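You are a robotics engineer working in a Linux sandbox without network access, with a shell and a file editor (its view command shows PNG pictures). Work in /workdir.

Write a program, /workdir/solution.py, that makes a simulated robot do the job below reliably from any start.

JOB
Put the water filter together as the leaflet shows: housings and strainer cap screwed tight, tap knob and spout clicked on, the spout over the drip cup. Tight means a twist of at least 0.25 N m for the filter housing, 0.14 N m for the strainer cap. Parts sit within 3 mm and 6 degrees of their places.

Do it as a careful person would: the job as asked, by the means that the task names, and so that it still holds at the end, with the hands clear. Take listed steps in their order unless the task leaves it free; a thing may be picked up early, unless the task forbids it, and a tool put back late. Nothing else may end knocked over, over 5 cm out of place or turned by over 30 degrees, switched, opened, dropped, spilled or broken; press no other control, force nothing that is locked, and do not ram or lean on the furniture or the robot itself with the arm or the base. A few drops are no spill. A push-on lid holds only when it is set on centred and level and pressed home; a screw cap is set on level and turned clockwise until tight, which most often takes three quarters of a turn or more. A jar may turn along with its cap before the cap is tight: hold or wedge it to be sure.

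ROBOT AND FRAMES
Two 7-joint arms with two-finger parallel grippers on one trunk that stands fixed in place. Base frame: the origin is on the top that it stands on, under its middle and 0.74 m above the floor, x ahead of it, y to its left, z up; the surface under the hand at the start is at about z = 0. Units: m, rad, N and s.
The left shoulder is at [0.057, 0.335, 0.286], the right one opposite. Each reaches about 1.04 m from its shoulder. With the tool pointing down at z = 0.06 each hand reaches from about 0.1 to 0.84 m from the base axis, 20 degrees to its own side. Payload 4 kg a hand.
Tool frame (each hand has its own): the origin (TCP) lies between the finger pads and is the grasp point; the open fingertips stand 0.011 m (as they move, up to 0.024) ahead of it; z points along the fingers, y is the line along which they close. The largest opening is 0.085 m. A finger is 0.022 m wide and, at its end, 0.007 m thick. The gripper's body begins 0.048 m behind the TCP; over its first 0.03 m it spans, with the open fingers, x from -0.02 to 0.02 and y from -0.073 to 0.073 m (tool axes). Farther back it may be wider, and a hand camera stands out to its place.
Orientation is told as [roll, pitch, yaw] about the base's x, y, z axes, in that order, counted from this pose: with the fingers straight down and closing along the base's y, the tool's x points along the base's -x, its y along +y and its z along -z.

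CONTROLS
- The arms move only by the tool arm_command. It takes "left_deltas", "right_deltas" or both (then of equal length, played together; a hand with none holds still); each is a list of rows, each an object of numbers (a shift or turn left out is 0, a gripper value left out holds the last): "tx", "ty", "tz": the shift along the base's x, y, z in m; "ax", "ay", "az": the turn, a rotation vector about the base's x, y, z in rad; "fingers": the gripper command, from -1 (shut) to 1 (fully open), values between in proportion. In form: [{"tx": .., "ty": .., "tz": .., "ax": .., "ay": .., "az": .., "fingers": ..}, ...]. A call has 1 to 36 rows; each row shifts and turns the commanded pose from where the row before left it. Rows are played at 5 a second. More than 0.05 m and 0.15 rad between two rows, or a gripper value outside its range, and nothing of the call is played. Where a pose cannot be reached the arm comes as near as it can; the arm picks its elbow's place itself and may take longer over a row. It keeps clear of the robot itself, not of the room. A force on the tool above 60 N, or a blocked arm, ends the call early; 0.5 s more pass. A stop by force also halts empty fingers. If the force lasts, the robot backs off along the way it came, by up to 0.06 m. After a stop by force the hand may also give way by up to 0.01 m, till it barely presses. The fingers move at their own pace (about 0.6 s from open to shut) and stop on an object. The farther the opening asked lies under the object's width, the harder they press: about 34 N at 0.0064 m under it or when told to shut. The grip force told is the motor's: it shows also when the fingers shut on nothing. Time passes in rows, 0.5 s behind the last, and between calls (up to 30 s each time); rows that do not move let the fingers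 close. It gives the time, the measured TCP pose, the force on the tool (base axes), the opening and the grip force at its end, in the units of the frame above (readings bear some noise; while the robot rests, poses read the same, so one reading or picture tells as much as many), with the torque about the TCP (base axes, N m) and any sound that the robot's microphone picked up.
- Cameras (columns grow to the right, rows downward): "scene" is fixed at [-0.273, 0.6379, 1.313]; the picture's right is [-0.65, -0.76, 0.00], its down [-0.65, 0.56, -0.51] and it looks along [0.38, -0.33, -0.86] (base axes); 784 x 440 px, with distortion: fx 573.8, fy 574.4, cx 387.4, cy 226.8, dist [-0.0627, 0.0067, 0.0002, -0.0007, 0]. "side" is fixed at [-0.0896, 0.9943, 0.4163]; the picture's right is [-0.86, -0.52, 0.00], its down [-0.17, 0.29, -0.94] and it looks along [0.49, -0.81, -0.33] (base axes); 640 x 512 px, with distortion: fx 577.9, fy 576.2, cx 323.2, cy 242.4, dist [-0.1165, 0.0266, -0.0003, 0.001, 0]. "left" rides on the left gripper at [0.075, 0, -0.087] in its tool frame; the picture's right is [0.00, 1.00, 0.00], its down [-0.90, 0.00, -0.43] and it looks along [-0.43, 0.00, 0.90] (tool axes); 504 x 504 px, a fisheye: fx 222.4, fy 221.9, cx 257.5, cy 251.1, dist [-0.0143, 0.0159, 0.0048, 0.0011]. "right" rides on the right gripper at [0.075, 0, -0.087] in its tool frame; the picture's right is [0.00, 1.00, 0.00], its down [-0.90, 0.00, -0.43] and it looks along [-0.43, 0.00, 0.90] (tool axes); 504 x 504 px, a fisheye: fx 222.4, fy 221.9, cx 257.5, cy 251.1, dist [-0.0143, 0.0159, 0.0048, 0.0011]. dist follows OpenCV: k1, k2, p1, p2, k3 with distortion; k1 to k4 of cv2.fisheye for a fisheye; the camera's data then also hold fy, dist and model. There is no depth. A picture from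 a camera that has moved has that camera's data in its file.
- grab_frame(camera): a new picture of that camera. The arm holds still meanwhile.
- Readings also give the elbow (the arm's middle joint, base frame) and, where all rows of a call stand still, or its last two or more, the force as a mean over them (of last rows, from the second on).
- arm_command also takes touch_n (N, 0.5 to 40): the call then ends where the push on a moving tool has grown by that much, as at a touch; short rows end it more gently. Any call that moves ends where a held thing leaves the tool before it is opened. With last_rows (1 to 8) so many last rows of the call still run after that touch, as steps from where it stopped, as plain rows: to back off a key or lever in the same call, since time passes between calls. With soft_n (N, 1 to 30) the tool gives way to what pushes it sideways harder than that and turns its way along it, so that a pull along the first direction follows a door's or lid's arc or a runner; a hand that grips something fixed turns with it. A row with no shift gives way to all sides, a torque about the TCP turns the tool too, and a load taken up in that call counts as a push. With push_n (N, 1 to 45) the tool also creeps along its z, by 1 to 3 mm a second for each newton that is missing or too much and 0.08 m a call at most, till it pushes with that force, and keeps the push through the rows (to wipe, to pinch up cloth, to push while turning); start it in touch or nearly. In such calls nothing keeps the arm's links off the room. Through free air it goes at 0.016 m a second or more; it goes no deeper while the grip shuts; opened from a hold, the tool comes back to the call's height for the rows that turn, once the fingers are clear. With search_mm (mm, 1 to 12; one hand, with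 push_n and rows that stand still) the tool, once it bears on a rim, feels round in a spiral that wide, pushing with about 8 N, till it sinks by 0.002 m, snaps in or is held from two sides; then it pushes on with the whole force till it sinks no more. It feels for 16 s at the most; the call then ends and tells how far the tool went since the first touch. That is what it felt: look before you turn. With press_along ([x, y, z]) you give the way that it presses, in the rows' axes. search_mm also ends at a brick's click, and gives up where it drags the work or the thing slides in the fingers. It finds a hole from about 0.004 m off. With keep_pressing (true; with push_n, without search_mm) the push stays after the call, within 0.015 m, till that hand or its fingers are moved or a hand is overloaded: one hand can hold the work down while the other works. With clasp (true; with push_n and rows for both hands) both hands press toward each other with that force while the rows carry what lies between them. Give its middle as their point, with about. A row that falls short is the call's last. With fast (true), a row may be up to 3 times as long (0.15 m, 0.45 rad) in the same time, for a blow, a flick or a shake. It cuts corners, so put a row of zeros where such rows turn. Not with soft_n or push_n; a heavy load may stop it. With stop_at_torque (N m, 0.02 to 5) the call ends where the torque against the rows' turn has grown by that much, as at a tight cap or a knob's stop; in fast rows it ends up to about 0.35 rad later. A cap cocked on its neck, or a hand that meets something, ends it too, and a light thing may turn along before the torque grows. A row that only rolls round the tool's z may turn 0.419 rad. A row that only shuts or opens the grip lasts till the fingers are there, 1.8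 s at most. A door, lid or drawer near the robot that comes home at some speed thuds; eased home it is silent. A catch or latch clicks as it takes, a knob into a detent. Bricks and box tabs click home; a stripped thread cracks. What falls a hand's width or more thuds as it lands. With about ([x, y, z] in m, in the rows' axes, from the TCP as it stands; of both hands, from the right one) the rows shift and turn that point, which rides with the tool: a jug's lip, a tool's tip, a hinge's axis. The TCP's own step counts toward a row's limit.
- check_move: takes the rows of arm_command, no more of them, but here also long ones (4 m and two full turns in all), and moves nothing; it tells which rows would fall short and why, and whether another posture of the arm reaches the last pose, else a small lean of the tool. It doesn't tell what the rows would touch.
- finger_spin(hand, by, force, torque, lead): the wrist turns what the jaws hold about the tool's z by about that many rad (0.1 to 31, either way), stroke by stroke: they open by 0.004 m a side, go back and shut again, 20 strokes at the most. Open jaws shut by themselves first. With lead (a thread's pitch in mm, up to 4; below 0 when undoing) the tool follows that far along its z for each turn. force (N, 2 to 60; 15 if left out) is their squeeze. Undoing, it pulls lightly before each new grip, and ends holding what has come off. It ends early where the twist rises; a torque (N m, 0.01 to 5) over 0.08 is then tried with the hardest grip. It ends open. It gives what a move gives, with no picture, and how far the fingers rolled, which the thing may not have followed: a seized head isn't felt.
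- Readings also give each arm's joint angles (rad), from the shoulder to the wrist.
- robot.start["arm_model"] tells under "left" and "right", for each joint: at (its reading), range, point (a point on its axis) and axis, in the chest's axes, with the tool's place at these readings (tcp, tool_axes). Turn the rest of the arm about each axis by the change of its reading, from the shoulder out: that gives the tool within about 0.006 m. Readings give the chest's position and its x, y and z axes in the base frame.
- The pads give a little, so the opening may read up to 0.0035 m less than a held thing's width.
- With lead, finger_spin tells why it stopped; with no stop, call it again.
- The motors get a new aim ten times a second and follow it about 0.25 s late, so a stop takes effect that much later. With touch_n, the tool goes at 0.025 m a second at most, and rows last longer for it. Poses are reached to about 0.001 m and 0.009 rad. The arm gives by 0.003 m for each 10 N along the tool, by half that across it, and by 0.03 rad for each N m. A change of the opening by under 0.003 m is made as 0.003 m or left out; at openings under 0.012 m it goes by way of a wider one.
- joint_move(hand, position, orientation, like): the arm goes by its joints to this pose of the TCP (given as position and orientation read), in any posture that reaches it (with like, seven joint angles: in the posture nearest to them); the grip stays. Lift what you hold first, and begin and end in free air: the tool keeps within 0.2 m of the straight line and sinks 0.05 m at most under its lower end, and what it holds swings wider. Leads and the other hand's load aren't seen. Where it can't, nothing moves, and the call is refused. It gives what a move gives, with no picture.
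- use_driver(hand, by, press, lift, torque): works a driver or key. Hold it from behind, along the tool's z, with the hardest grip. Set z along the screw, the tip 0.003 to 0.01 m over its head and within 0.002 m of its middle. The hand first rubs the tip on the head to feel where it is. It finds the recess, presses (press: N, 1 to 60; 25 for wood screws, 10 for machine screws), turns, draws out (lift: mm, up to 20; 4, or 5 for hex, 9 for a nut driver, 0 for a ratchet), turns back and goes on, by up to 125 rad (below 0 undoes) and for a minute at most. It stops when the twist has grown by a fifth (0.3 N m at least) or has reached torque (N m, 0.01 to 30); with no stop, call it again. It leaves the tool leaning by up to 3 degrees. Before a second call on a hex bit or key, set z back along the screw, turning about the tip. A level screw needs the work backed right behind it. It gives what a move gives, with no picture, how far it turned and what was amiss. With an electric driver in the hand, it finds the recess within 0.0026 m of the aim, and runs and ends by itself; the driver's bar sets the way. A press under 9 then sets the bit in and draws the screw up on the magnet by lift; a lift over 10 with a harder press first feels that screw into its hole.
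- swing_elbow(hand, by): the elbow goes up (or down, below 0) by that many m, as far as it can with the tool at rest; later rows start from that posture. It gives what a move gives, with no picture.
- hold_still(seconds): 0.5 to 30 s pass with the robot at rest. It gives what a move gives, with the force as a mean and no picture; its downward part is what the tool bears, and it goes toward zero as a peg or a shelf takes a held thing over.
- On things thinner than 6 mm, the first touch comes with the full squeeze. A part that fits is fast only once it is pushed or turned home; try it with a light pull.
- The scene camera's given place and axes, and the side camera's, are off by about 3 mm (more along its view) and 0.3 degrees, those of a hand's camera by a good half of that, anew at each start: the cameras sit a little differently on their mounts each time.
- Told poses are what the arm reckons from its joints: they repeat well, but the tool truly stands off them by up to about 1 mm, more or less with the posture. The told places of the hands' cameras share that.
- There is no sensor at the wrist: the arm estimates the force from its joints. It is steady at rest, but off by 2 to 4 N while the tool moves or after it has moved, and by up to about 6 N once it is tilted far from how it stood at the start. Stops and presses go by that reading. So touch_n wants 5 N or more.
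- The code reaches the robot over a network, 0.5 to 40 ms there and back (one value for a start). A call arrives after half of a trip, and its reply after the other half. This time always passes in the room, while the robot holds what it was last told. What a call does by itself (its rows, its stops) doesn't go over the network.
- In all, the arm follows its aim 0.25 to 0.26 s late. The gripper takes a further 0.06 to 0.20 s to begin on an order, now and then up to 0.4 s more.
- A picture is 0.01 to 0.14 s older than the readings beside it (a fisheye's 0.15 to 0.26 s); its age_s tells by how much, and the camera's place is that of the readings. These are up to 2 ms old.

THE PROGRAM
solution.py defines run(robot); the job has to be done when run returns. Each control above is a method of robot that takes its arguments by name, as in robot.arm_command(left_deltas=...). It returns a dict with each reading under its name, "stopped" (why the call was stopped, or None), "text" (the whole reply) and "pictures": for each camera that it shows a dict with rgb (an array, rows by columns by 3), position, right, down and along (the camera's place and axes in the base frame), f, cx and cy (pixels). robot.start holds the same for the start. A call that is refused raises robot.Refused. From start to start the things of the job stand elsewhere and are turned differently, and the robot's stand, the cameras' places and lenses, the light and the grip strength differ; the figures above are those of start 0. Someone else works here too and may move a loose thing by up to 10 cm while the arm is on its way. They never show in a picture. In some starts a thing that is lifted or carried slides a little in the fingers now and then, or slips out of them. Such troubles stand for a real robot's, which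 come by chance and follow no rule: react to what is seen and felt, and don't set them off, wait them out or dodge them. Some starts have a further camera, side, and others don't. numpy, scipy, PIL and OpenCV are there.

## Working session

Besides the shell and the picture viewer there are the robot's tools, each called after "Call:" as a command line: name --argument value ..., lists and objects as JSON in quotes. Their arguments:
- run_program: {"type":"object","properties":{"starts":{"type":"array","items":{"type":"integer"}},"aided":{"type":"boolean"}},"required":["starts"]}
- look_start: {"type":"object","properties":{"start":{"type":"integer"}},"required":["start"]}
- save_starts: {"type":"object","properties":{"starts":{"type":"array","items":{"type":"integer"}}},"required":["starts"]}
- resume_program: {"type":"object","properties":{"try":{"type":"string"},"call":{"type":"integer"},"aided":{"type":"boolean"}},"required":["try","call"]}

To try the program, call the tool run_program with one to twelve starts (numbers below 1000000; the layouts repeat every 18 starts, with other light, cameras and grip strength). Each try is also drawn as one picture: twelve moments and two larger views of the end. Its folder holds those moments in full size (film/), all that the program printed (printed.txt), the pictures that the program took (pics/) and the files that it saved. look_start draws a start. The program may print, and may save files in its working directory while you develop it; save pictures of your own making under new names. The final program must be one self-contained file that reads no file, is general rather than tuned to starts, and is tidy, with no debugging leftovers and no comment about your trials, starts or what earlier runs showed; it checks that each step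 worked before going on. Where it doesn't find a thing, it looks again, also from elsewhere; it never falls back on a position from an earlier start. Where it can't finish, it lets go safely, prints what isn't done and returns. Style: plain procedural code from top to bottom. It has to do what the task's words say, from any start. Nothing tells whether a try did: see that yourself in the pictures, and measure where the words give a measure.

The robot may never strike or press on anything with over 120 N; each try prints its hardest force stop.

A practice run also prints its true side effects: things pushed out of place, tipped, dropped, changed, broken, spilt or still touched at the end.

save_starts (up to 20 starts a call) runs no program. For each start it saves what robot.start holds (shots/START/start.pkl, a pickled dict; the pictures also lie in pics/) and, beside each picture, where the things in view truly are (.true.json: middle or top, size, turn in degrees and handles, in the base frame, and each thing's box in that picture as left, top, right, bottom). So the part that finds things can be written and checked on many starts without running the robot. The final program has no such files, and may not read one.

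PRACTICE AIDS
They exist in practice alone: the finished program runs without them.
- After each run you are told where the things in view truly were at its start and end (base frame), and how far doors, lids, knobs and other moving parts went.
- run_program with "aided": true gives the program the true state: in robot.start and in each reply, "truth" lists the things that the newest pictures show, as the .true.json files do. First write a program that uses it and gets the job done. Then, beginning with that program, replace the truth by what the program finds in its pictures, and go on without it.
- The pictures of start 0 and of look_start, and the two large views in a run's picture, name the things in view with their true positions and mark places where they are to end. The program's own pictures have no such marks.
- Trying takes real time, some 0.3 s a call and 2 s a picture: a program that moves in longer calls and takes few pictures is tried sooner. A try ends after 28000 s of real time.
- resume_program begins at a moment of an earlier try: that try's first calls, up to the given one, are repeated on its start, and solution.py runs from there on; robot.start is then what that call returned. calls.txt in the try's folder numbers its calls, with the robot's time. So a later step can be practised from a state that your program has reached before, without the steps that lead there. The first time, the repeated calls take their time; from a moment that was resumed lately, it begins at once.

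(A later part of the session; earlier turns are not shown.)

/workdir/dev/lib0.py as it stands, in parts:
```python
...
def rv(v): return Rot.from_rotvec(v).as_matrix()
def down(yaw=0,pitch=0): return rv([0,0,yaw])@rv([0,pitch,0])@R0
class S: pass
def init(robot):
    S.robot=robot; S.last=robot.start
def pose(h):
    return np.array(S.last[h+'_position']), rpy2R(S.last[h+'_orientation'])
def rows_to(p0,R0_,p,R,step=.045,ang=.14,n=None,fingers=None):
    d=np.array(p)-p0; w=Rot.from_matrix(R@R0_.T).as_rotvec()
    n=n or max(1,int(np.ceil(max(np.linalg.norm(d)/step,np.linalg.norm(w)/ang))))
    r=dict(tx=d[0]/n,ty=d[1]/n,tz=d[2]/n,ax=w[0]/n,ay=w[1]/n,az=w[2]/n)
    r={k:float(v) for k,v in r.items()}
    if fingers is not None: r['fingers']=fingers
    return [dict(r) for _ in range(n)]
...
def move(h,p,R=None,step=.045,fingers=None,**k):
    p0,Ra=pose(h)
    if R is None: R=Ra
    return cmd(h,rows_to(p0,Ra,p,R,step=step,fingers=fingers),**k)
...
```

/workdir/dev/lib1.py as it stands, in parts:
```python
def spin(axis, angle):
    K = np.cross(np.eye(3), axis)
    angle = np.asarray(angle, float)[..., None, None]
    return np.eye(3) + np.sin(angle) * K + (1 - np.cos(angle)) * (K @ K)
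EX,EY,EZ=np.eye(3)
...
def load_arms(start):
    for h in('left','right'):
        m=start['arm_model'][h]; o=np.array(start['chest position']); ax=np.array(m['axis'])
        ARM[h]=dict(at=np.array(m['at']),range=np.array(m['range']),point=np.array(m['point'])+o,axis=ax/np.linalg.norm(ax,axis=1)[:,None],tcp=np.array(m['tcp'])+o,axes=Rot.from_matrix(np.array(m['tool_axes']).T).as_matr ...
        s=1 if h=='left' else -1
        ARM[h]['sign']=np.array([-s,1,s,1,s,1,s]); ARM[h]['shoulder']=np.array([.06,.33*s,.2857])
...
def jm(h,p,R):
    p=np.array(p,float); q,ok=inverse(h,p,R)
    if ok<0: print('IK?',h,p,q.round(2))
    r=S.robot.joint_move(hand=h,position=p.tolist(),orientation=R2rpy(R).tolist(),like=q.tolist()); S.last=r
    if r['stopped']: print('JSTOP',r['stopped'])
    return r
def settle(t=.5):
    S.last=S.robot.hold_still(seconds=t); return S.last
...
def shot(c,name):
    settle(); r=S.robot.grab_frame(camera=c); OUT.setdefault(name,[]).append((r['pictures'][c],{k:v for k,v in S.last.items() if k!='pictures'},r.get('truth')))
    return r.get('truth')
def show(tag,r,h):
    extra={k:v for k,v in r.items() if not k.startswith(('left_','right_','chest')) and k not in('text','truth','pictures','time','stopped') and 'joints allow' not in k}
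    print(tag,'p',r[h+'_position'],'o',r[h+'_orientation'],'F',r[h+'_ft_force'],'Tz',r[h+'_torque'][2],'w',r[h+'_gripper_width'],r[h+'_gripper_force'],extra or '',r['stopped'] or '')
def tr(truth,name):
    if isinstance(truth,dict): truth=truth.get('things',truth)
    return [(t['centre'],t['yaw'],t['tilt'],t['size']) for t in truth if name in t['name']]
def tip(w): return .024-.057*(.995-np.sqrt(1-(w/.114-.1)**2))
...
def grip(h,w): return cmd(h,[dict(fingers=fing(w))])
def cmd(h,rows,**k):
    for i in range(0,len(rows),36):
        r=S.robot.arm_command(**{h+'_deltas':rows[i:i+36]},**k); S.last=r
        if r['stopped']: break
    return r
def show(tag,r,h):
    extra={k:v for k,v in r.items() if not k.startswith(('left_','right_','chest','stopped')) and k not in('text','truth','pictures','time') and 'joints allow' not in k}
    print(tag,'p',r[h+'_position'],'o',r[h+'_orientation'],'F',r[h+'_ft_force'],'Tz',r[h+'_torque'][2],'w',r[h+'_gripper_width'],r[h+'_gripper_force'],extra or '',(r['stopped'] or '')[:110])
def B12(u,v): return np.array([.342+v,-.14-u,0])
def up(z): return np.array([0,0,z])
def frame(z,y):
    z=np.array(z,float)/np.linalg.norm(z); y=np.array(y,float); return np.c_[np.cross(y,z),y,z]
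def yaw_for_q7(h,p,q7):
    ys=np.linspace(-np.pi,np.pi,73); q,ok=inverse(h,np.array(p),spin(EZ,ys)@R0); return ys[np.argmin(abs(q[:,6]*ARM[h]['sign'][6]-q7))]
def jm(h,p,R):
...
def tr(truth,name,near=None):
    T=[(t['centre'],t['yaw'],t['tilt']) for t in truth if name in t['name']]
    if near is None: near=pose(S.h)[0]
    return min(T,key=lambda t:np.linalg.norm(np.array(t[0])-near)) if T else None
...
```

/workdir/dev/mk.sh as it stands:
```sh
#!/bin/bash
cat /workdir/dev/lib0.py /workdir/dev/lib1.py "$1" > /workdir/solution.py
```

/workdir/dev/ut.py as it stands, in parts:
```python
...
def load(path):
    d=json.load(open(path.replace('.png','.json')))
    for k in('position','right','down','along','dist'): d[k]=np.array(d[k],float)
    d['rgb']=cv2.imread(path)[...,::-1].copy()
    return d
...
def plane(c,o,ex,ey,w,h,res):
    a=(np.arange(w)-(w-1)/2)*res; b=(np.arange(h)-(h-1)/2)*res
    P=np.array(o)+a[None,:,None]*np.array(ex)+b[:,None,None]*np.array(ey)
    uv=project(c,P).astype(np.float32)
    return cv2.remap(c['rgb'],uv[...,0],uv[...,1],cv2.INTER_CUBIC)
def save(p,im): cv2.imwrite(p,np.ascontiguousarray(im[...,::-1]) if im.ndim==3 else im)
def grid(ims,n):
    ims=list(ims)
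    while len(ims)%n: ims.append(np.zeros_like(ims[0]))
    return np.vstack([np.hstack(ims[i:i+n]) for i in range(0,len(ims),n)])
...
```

View /workdir/dev/leaf.png

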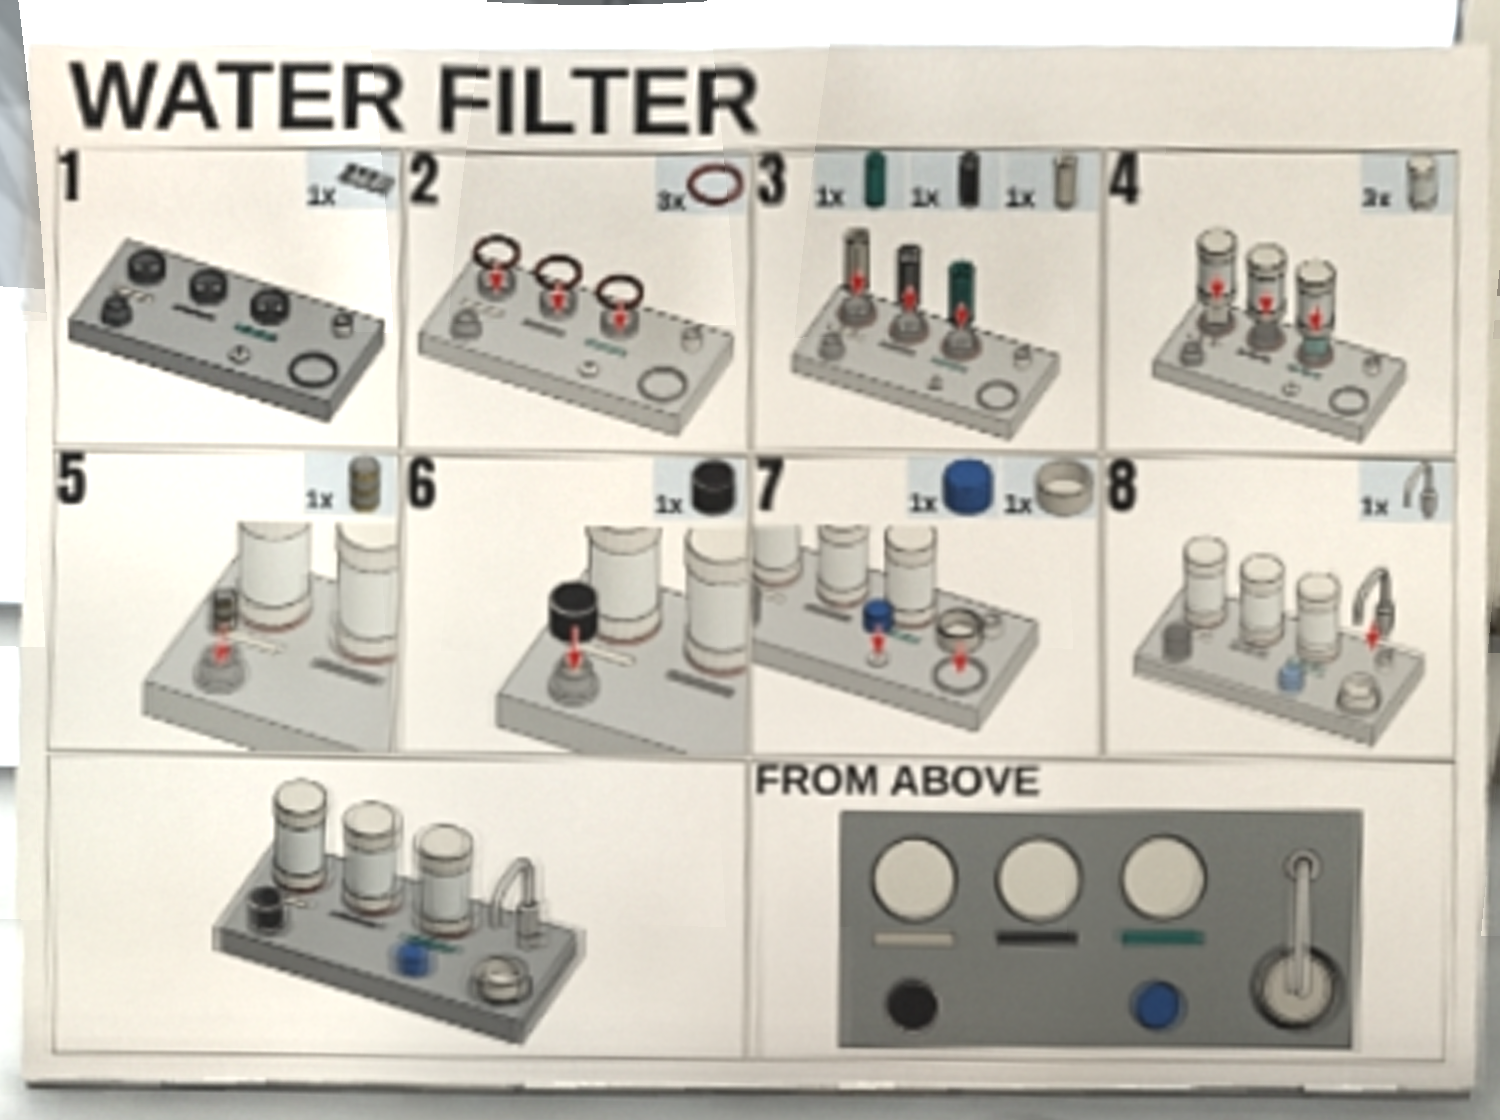

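```bash
cd /workdir; cat > dev/e10.py <<'E'
def look(h,c,tgt,yaw,pitch,dist):
    R=down(yaw,pitch); al=R@np.array([-.43,0,.903]); p=np.array(tgt)-dist*al-R@np.array([.075,0,-.087]); jm(h,p,R); return shot(h,c)
def main(robot):
    init(robot); load_arms(robot.start); h=S.h='right'
    jm('left',[.3,.5,.4],down(-2))
    f=np.array([.422,-.5485,0])
    for yaw,pitch,d,z in[(np.pi/2+.17,.3,.19,.10),(.17,0,.24,.08),(np.pi+.17,0,.25,.08),(-np.pi/2+.17,0,.24,.08)]:
        R=down(yaw)@rv([0,-pitch*2,0]); al=R@np.array([-.43,0,.903]); p=f+[-.02,0,z]-d*al-R@np.array([.075,0,-.087]); print(p.round(3))
        jm(h,p+up(.1),R); move(h,p); shot(h,'sp'); move(h,p+up(.1))
    c=np.array([.353,-.514,0]); R=down(-1.57-.2+3.1416*0); jm(h,c+up(.25),R); grip(h,.045); move(h,c+up(.07)); shot(h,'k'); move(h,c+up(.009+tip(.032))); show('grip',grip(h,0.02),h); move(h,c+up(.25)); print(tr(shot(h,'k'),'knob'))
    s=B12(.04,-.0505); jm(h,s+up(.2),down(0)); move(h,s+up(.055+.005+tip(.032))); shot(h,'k')
    show('set',move(h,s+up(.055),step=.003,touch_n=6),h); print(tr(shot(h,'k'),'knob'))
    for F in(10,20,30):
        r=cmd(h,[{}]*6,push_n=F); show('push',r,h); print(tr(shot(h,'k'),'knob'))
    print(r['text'])
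    grip(h,.05); move(h,s+up(.2)); print(tr(shot(h,'k'),'knob'))
    c=np.array([.404,-.435,0]); R=down(-1.57); jm(h,c+up(.25),R); grip(h,.062); move(h,c+up(.07)); shot(h,'c'); move(h,c+up(.012+tip(.048))); show('grip',grip(h,0.044),h); move(h,c+up(.25)); print(tr(shot(h,'c'),'cup'))
    s=B12(.13,-.0385); jm(h,s+up(.2),down(-.8)); move(h,s+up(.048+.008+tip(.048))); shot(h,'c')
    show('set',move(h,s+up(.055),step=.003,touch_n=5),h); print(tr(shot(h,'c'),'cup'))
    grip(h,.062); move(h,s+up(.2)); print(tr(shot(h,'c'),'cup'))
E
dev/mk.sh dev/e10.py
```

```text
(no output)
```

Call:
run_program --starts '[12]' --aided true

```text
start 12: the program ran to its end; ended at 104 s after 72 calls; force stops 0; side effects: none; picture: runs/014_start12/film.png
truly, at the start (base frame, m): water filter base middle [0.342, -0.14, 0.029], turned -90.0 degrees; sealing ring middle [0.25, 0.26, 0.015], turned -90.0 degrees; sediment cartridge middle [0.321, 0.172, 0.052], turned -88.0 degrees; sealing ring middle [0.25, 0.172, 0.015], turned -90.0 degrees; carbon cartridge middle [0.457, -0.299, 0.048], turned -178.0 degrees; sealing ring middle [0.214, -0.469, 0.015], turned -80.0 degrees; mineral cartridge middle [0.426, 0.112, 0.052], turned -31.0 degrees; mesh strainer middle [0.087, 0.104, 0.016], turned 129.0 degrees; drip cup middle [0.404, -0.435, 0.016], turned 22.0 degrees; filter housing middle [0.562, 0.169, 0.027], turned 74.0 degrees; filter housing middle [0.166, -0.057, 0.027], turned 143.0 degrees; filter housing middle [0.173, -0.298, 0.027], turned 81.0 degrees; strainer cap middle [0.115, 0.045, 0.015], turned -132.0 degrees; spout middle [0.385, -0.555, 0.071], turned -80.0 degrees; tap knob middle [0.353, -0.514, 0.015], turned 115.0 degrees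; water filter leaflet middle [0.592, -0.14, 0.133], turned -90.0 degrees
truly, at the end (base frame, m): water filter base middle [0.342, -0.14, 0.029], turned -90.0 degrees; sealing ring middle [0.25, 0.26, 0.015], turned -90.0 degrees; sediment cartridge middle [0.321, 0.172, 0.052], turned -88.0 degrees; sealing ring middle [0.25, 0.172, 0.015], turned -90.0 degrees; carbon cartridge middle [0.457, -0.299, 0.048], turned -178.0 degrees; sealing ring middle [0.214, -0.469, 0.015], turned -80.0 degrees; mineral cartridge middle [0.426, 0.112, 0.052], turned -31.0 degrees; mesh strainer middle [0.087, 0.104, 0.016], turned 129.0 degrees; drip cup middle [0.304, -0.269, 0.048], turned 66.0 degrees; filter housing middle [0.562, 0.169, 0.027], turned 74.0 degrees; filter housing middle [0.166, -0.057, 0.027], turned 143.0 degrees; filter housing middle [0.173, -0.298, 0.027], turned 81.0 degrees; strainer cap middle [0.115, 0.045, 0.015], turned -132.0 degrees; spout middle [0.385, -0.555, 0.071], turned -79.0 degrees; tap knob middle [0.357, -0.514, 0.015], turned 114.0 degrees; spout tray middle [0.314, -0.506, 0.011], turned -80.0 degrees
[ 0.411 -0.601  0.166]
[ 0.374 -0.553  0.21 ]
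[ 0.434 -0.543  0.219]
[ 0.397 -0.521  0.21 ]
grip p [0.3521, -0.5188, 0.0494] o [0.028, -0.023, -1.782] F [-11.6, -2.5, 44.0] Tz -0.12 w 0.0238 17.2  
([0.357, -0.514, 0.015], 114.0, 0)
set p [0.2917, -0.1798, 0.0629] o [-0.003, 0.002, -0.004] F [0.4, -1.6, 1.1] Tz 0.04 w 0.0187 0.2  stopped in row 9 (right hand): the force on the tool changed by as much as was asked; the commanded pose now l
([0.357, -0.514, 0.015], 114.0, 0)
push p [0.2917, -0.1796, 0.0628] o [-0.005, 0.0, -0.004] F [-1.3, -2.5, 12.0] Tz 0.02 w 0.0191 0.9  
([0.357, -0.514, 0.015], 114.0, 0)
push p [0.2916, -0.1797, 0.0627] o [-0.007, 0.0, -0.004] F [-2.4, -3.0, 20.2] Tz 0.02 w 0.0194 1.9  
([0.357, -0.514, 0.015], 114.0, 0)
push p [0.2916, -0.1798, 0.0625] o [-0.007, -0.002, -0.005] F [-3.7, -4.2, 31.3] Tz 0.0 w 0.0205 4.6  
([0.357, -0.514, 0.015], 114.0, 0)
time: 78.3
left_position: [0.2996, 0.5, 0.3998]
left_orientation: [0.0, 0.001, -2.004]
left_ft_force: [-1.1, 1.2, 1.1]
left_mean force: [-1.11, 1.15, 1.15]
left_torque: [-0.19, -0.26, -0.03]
left_gripper_width: 0.0853
left_gripper_force: 0.1
left_joint angles: [-0.698, -0.049, -0.073, 1.609, -0.002, 1.578, -0.513]
left_elbow: [0.0409, 0.3211, 0.7061]
right_position: [0.2916, -0.1798, 0.0625]
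right_orientation: [-0.007, -0.002, -0.005]
right_ft_force: [-3.7, -4.2, 31.3]
right_mean force: [-3.58, -3.99, 28.92]
right_torque: [-0.08, 0.22, 0.0]
right_gripper_width: 0.0205
right_gripper_force: 4.6
right_joint angles: [0.559, 0.428, -0.024, 2.382, 0.047, 0.335, 2.513]
right_elbow: [0.211, -0.242, 0.6692]
right joints allow a turn about the tool's z of: [6.283, -1.92]
chest position: [-0.0001, -0.0, 0.2858]
chest axes: [[1.0, 0.0, 0.0003], [0.0, 1.0, -0.0002], [-0.0003, 0.0002, 1.0]]
([0.357, -0.514, 0.015], 114.0, 0)
grip p [0.4038, -0.4354, 0.033] o [-0.001, -0.003, -1.566] F [1.0, -1.1, -0.8] Tz 0.11 w 0.0475 17.1  
([0.404, -0.435, 0.233], 21.0, 0)
set p [0.304, -0.2695, 0.0648] o [-0.002, -0.002, -0.803] F [0.6, -1.0, 1.5] Tz 0.04 w 0.0475 17.1  stopped in row 6 (right hand): the force on the tool changed by as much as was asked; the commanded pose now l
([0.304, -0.269, 0.048], 66.0, 0)
([0.304, -0.269, 0.048], 66.0, 0)
```

```bash
cd /workdir; python3 - <<'E'
import sys,pickle; sys.path.insert(0,'/workdir/dev')
from ut import *
o=pickle.load(open('/workdir/runs/014_start12/e.pkl','rb'))
ims=[cv2.resize(a[0]['rgb'][80:400,97:417],(640,640),interpolation=cv2.INTER_CUBIC) for a in o['sp']+o['k'][:2]]
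save('dev/a.png',grid(ims,3))
E
```

```text
(no output)
```

View /workdir/dev/a.png

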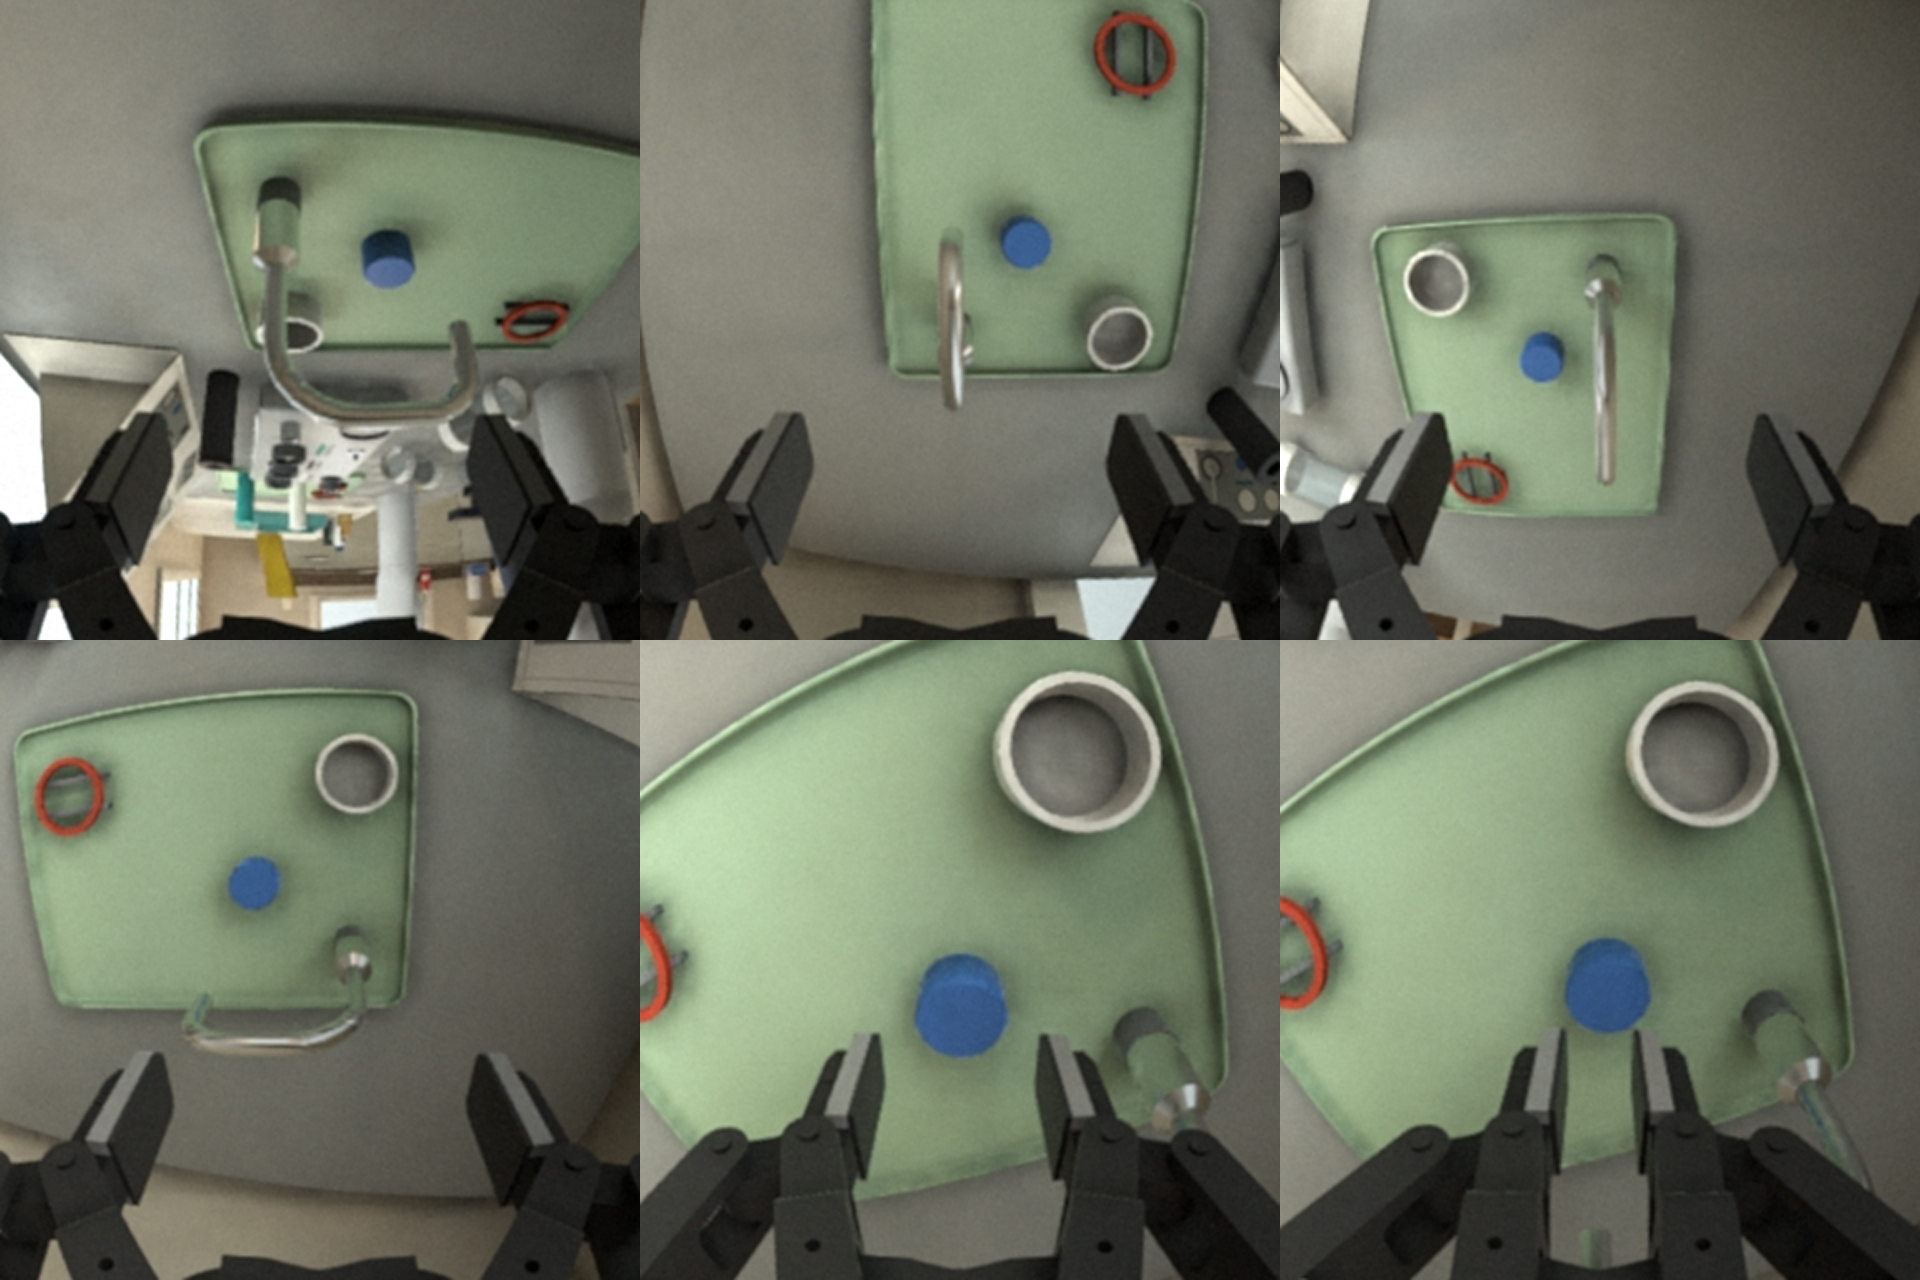

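```bash
cd /workdir; python3 - <<'E'
import sys,pickle; sys.path.insert(0,'/workdir/dev')
from ut import *
o=pickle.load(open('/workdir/runs/014_start12/e.pkl','rb'))
ex=np.array([np.cos(np.radians(10)),np.sin(np.radians(10)),0])
ims=[]
for a in [o['sp'][0],o['sp'][3]]:
    c=dict(a[0]); c['position']=c['position']+0
    im=plane(c,[.385,-.555,.07],ex,[0,0,-1],700,800,.0002).copy()
    for k in range(-6,7):
        x=int(349.5+k*50); cv2.line(im,(x,0),(x,8),(255,255,0),1); cv2.putText(im,str(k*10),(x-10,22),0,.4,(255,255,0))
    for k in range(0,15):
        y=int(399.5+(.07-k*.01)/.0002); cv2.line(im,(0,y),(700,y),(255,255,0),1) if k%2==0 else 0; cv2.putText(im,str(k*10),(2,y-2),0,.4,(255,255,0))
    ims.append(im)
save('dev/a.png',grid(ims,2))
E
```

```text
(no output)
```

View /workdir/dev/a.png

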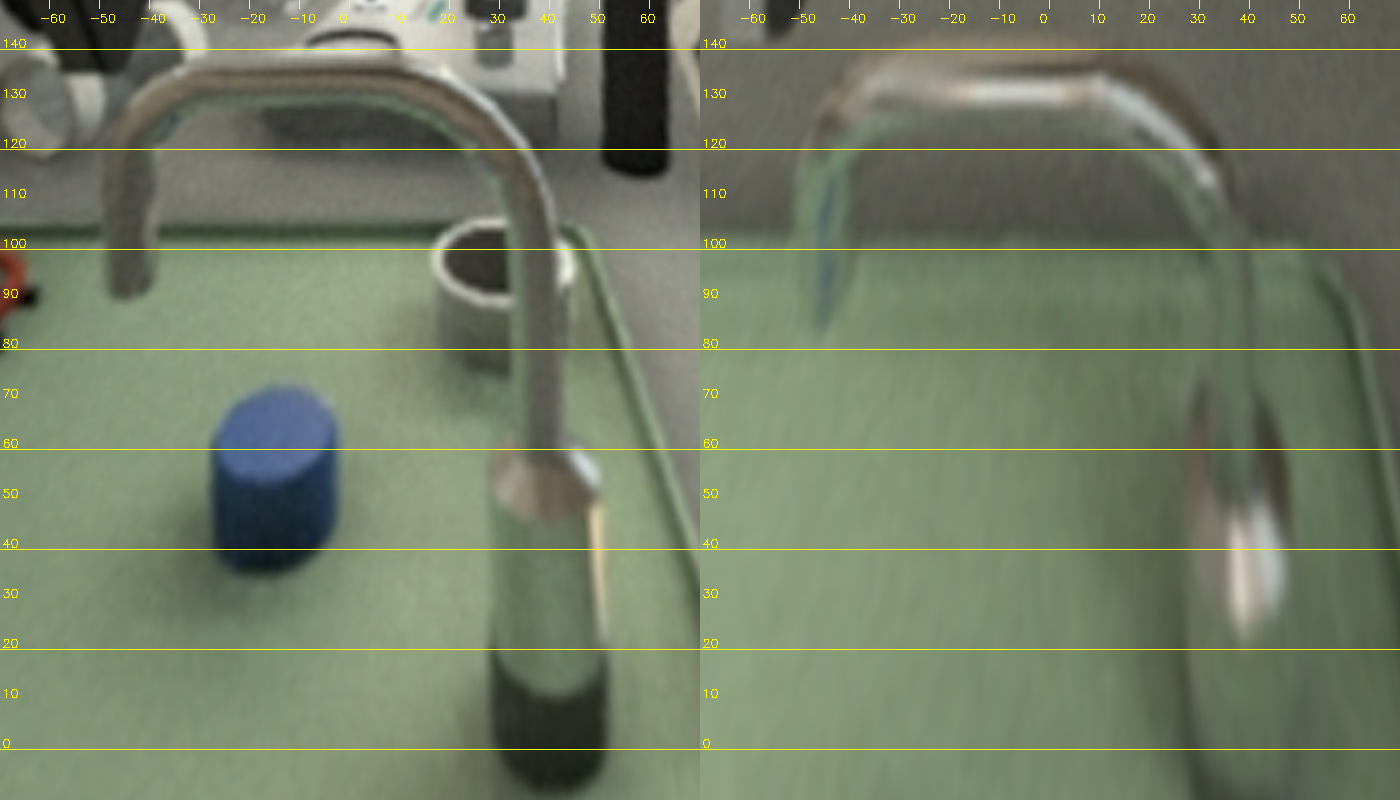

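```bash
cd /workdir
cat dev/e7.py; tail -5 runs/008_start12/printed.txt | cut -c1-300
```

```text
def run(robot):
    init(robot); load_arms(pickle.load(open('/workdir/shots/12/start.pkl','rb')))
    h='right'; settle()
    p,R=pose(h)
    show('down',move(h,p-up(.012),step=.002,touch_n=5),h); print(tr(shot(h,'ring'),'ring')[0])
    grip(h,.014); move(h,p+up(.02)); print(tr(shot(h,'ring'),'ring')[0])
    move(h,p+up(.1))
    c=np.array([.25,.174-.025,0]); R=down(0)
    jm(h,c+up(.2),R); grip(h,.016); move(h,c+up(.06));  move(h,c+up(.0105+.024))
    show('grip',grip(h,0),h)
    move(h,c+up(.16)); print(tr(shot(h,'ring'),'ring')[1])
    s=B12(-.12,.0335)+[-.025+.002,0.001,0]; R=down(-1.57)
    jm(h,s+up(.16),R); move(h,s+up(.058+.024)); 
    show('down',move(h,s+up(.07),step=.002,touch_n=5),h); print(tr(shot(h,'ring'),'ring')[1])
    grip(h,.014); move(h,s+up(.1)); print(tr(shot(h,'ring'),'ring')[1])
    s=B12(-.12,.0335)
    grip(h,.047); move(h,s+up(.09)); show('press',move(h,s+up(.058),step=.003,touch_n=6),h); move(h,s+up(.1));  print(tr(shot(h,'ring'),'ring')[1])
    move(h,s+up(.2))
    c=np.array([.321,.172,.004]); R=down(0)
    jm(h,c+up(.22),R); grip(h,.05); move(h,c+up(.095-.005)); grip(h,.025); move(h,c+up(.24))
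    jm(h,s+up(.24),down(-1.57)); move(h,s+up(.058+.09)); move(h,s+up(.030+.09),step=.003,touch_n=6); grip(h,.05); move(h,s+up(.25))
    grip(h,.085)
    for p,y in[([.19,-.04,.11],0),([.166,-.057,.11],-1.57),([.19,-.057,.12],-3.2)]:
        jm(h,[.25,-.05,.2],down(y)); move(h,p); shot(h,'h'); move(h,[.25,-.05,.2])
    pickle.dump(OUT,open('e.pkl','wb'))
down p [0.352, -0.019, 0.0782] o [0.003, 0.001, -1.569] F [-0.1, -1.2, 0.2] Tz -0.11 w 0.0072 36.0  stopped in row 5 (right hand): the force on the tool changed by as much as was asked; the commanded pose now l
([0.376, -0.019, 0.057], 180.0, 2, [0.055, 0.055, 0.005])
([0.375, -0.019, 0.039], -179.0, 0, [0.055, 0.055, 0.005])
press p [0.376, -0.0199, 0.0625] o [0.002, 0.0, -1.567] F [-0.3, -0.8, 0.7] Tz 0.1 w 0.0472 0.1  stopped in row 11 (right hand): the force on the tool changed by as much as was asked; the commanded pose now 
([0.375, -0.019, 0.039], -179.0, 0, [0.055, 0.055, 0.005])
```

```bash
cd /workdir; cat > dev/e11.py <<'E'
import os
def sh(tag,r,h):
    extra={k:v for k,v in r.items() if not k.startswith(('left_','right_','chest','stopped')) and k not in('text','truth','pictures','time') and 'joints allow' not in k}
    print(tag,'z %.4f yaw %.3f'%(r[h+'_position'][2],r[h+'_orientation'][2]),'F',r[h+'_ft_force'],'Tz',r[h+'_torque'][2],'w',r[h+'_gripper_width'],extra or '',(r['stopped'] or '')[:70])
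def A(robot):
    h=S.h='right'; jm('left',[.3,.5,.4],down(-2))
    a=np.array([np.cos(np.radians(10)),np.sin(np.radians(10)),0]); f=np.array([.385,-.555,.004])+.040*a
    n=np.cross(EZ,a); ax=EZ*np.cos(.035)-a*np.sin(.035); R=frame(-ax,-n)
    if R[:,0]@a<0: R=frame(-ax,n)
    p=f+ax*(.092+tip(.01))-.003*a
    jm(h,p+up(.12),R); grip(h,.04); move(h,p+ax*.06); shot(h,'sp'); move(h,p,step=.02); show('grip',grip(h,0),h); shot(h,'sp'); move(h,p+ax*.03,step=.01); move(h,p+up(.13)); print(tr(shot(h,'sp'),'spout'))
    s=B12(.13,.0415); R=down(np.pi); o=up(.092+tip(.01))-.003*EX
    jm(h,s+o+up(.13),R); move(h,s+o+up(.06)); shot(h,'sp'); show('set',move(h,s+o+up(.03),step=.003,touch_n=6),h); print(tr(shot(h,'sp'),'spout'))
    for F in(10,20,30):
        r=cmd(h,[{}]*6,push_n=F); sh('push',r,h); print(tr(shot(h,'sp'),'spout'))
    p=pose(h)[0]; sh('pull',move(h,p+up(.012),step=.002,touch_n=20),h); print(tr(shot(h,'sp'),'spout'))
    grip(h,.04); move(h,p+up(.15)); print(tr(shot(h,'sp'),'spout'))
    c=np.array([.353,-.514,0]); R=down(-1.57-.2); jm(h,c+up(.3),R); grip(h,.045); move(h,c+up(.07)); move(h,c+up(.009+tip(.032))); show('grip',grip(h,0.02),h); move(h,c+up(.25)); print(tr(shot(h,'k'),'knob'))
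    s=B12(.04,-.0505); jm(h,s+up(.25),down(0)); move(h,s+up(.055+.005+tip(.032))); shot(h,'k')
    show('set',move(h,s+up(.055),step=.003,touch_n=6),h); print(tr(shot(h,'k'),'knob'))
    for F in(10,20,30):
        r=cmd(h,[{}]*6,push_n=F); sh('push',r,h); print(tr(shot(h,'k'),'knob'))
    p=pose(h)[0]; sh('pull',move(h,p+up(.012),step=.002,touch_n=20),h); print(tr(shot(h,'k'),'knob'))
    grip(h,.05); move(h,s+up(.25)); print(tr(shot(h,'k'),'knob'))
def screw(h,s,y0,span,pitch,w,name,zt):
    tot=0
    for k in range(22):
        z=tr(shot(h,'s'),name)[0][2]; near=z<=zt+.001
        n=int(round(span/(.15 if near else .4)))
        if not near:
            r=cmd(h,[dict(az=-span/n,tz=-pitch*span/n/6.283)]*n,stop_at_torque=.3); tot+=span; sh('turn %.1f %.3f'%(tot,z),r,h)
        else:
            for i in range(0,n,2):
                r=cmd(h,[dict(az=-span/n,tz=-pitch*span/n/6.283)]*2,stop_at_torque=.3); tot+=2*span/n; r2=settle(); sh('slow %.1f %.3f'%(tot,z),r2,h)
                if r['stopped']: break
        if r['stopped']:
            print(r['stopped']); sh('rest',settle(),h); print(tr(shot(h,'s'),'base'))
            for i in range(8): sh('more',cmd(h,[dict(az=-.03),{},{}]),h)
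            T=shot(h,'s'); print(tr(T,'base'),tr(T,name)); break
        grip(h,w+.008); p=pose(h)[0]; cmd(h,rows_to(*pose(h),[s[0],s[1],p[2]],down(y0),n=int(np.ceil(span/.14)))); grip(h,w-.01)
    grip(h,w+.012); print(tr(shot(h,'s'),name)); move(h,s+up(.25))
def B(robot):
    jm('left',[.3,.5,.4],down(-2))
    h=S.h='right'; c=np.array([.087,.104,0]); R=down(-1.57)
    jm(h,[.2,0,.3],R); jm(h,c+up(.2),R); grip(h,.03); move(h,c+up(.07)); move(h,c+up(.022+.024)); show('grip',grip(h,0),h); move(h,c+up(.2))
    s=B12(-.12,-.0505); jm(h,s+up(.2),down(0)); move(h,s+up(.062+.046)); show('set',move(h,s+up(.078),step=.003,touch_n=5),h)
    grip(h,.03); move(h,s+up(.2))
    c=np.array([.115,.045,0]); jm(h,c+up(.2),R); grip(h,.048); move(h,c+up(.012+.023)); show('grip',grip(h,0.02),h); move(h,c+up(.2)); print(tr(shot(h,'h'),'cap'))
    jm(h,s+up(.2),down(.6)); move(h,s+up(.07+.035)); show('set',move(h,s+up(.075),step=.003,touch_n=6),h)
    screw(h,s,.6,2.4,.002,.036,'cap',.057)
def C(robot):
    h=S.h='right'; jm('left',[.3,.5,.4],down(-2))
    c=np.array([.25,.172-.025,0]); R=down(0)
    jm(h,c+up(.2),R); grip(h,.016); move(h,c+up(.06));  move(h,c+up(.0125+.024)); show('grip',grip(h,0),h)
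    move(h,c+up(.16)); s=B12(-.12,.0335)+[-.025,0,0]; R=down(-1.57)
    jm(h,s+up(.16),R); move(h,s+up(.058+.024)); move(h,s+up(.07),step=.002,touch_n=5)
    grip(h,.014); move(h,s+up(.1)); print(tr(shot(h,'ring'),'ring')); s=B12(-.12,.0335); move(h,s+up(.2))
    c=np.array([.321,.172,.004]); R=down(0)
    jm(h,c+up(.22),R); grip(h,.05); move(h,c+up(.095-.005)); grip(h,.025); move(h,c+up(.24))
    jm(h,s+up(.24),down(-1.57)); move(h,s+up(.058+.09)); move(h,s+up(.030+.09),step=.003,touch_n=6); grip(h,.05); move(h,s+up(.25))
    jm('right',[.3,-.45,.4],down(-2))
    h=S.h='left'; a=np.array([np.cos(1.29),np.sin(1.29),0]); g=np.array([.562,.169,.027])+.043*a
    y=np.cross(EZ,a); R=frame(-a-EZ,y)
    if R[2,0]<0: R=frame(-a-EZ,-y)
    p=g+R[:,2]*(.013-tip(.054))
    jm(h,p-.1*R[:,2]+up(.1),R); grip(h,.075); move(h,p-.06*R[:,2]); move(h,p,step=.02); show('grip',grip(h,.04),h); move(h,p+up(.2)); print(tr(shot(h,'h'),'housing'))
    R2=Rot.from_rotvec(np.cross(a,EZ)*np.pi/2).as_matrix()@R
    c=np.array([.55,.3,0]); R2=spin(EZ,-1.3)@R2; p=c+up(.096)+R2[:,2]*(.013-tip(.054))
    jm(h,p+up(.12),R2); print(tr(shot(h,'h'),'housing')); move(h,p+up(.006)); show('set',move(h,p-up(.005),step=.003,touch_n=5),h)
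    grip(h,.075); move(h,p-.07*R2[:,2]); T=tr(shot(h,'h'),'housing'); print(T)
    c=np.array(T[0])
    move(h,pose(h)[0]+up(.1)); jm(h,c+up(.15),down(1.57)); move(h,c+up(.053-.020+tip(.054))); show('grip',grip(h,.04),h); move(h,c+up(.25))
    y=yaw_for_q7(h,s+up(.15),-1.5); jm(h,s+up(.28),down(y)); move(h,s+up(.165))
    show('set',move(h,s+up(.14),step=.003,touch_n=6),h)
    screw(h,s,y,2.8,.003,.054,'housing',.094)
def main(robot):
    init(robot); load_arms(robot.start); print(os.getcwd()); k=[k for k in(12,30,48) if abs(0)<1 and os.getcwd().endswith('start%d'%k)]
    {12:A,30:B,48:C}[k[0]](robot)
E
dev/mk.sh dev/e11.py
```

```text
(no output)
```

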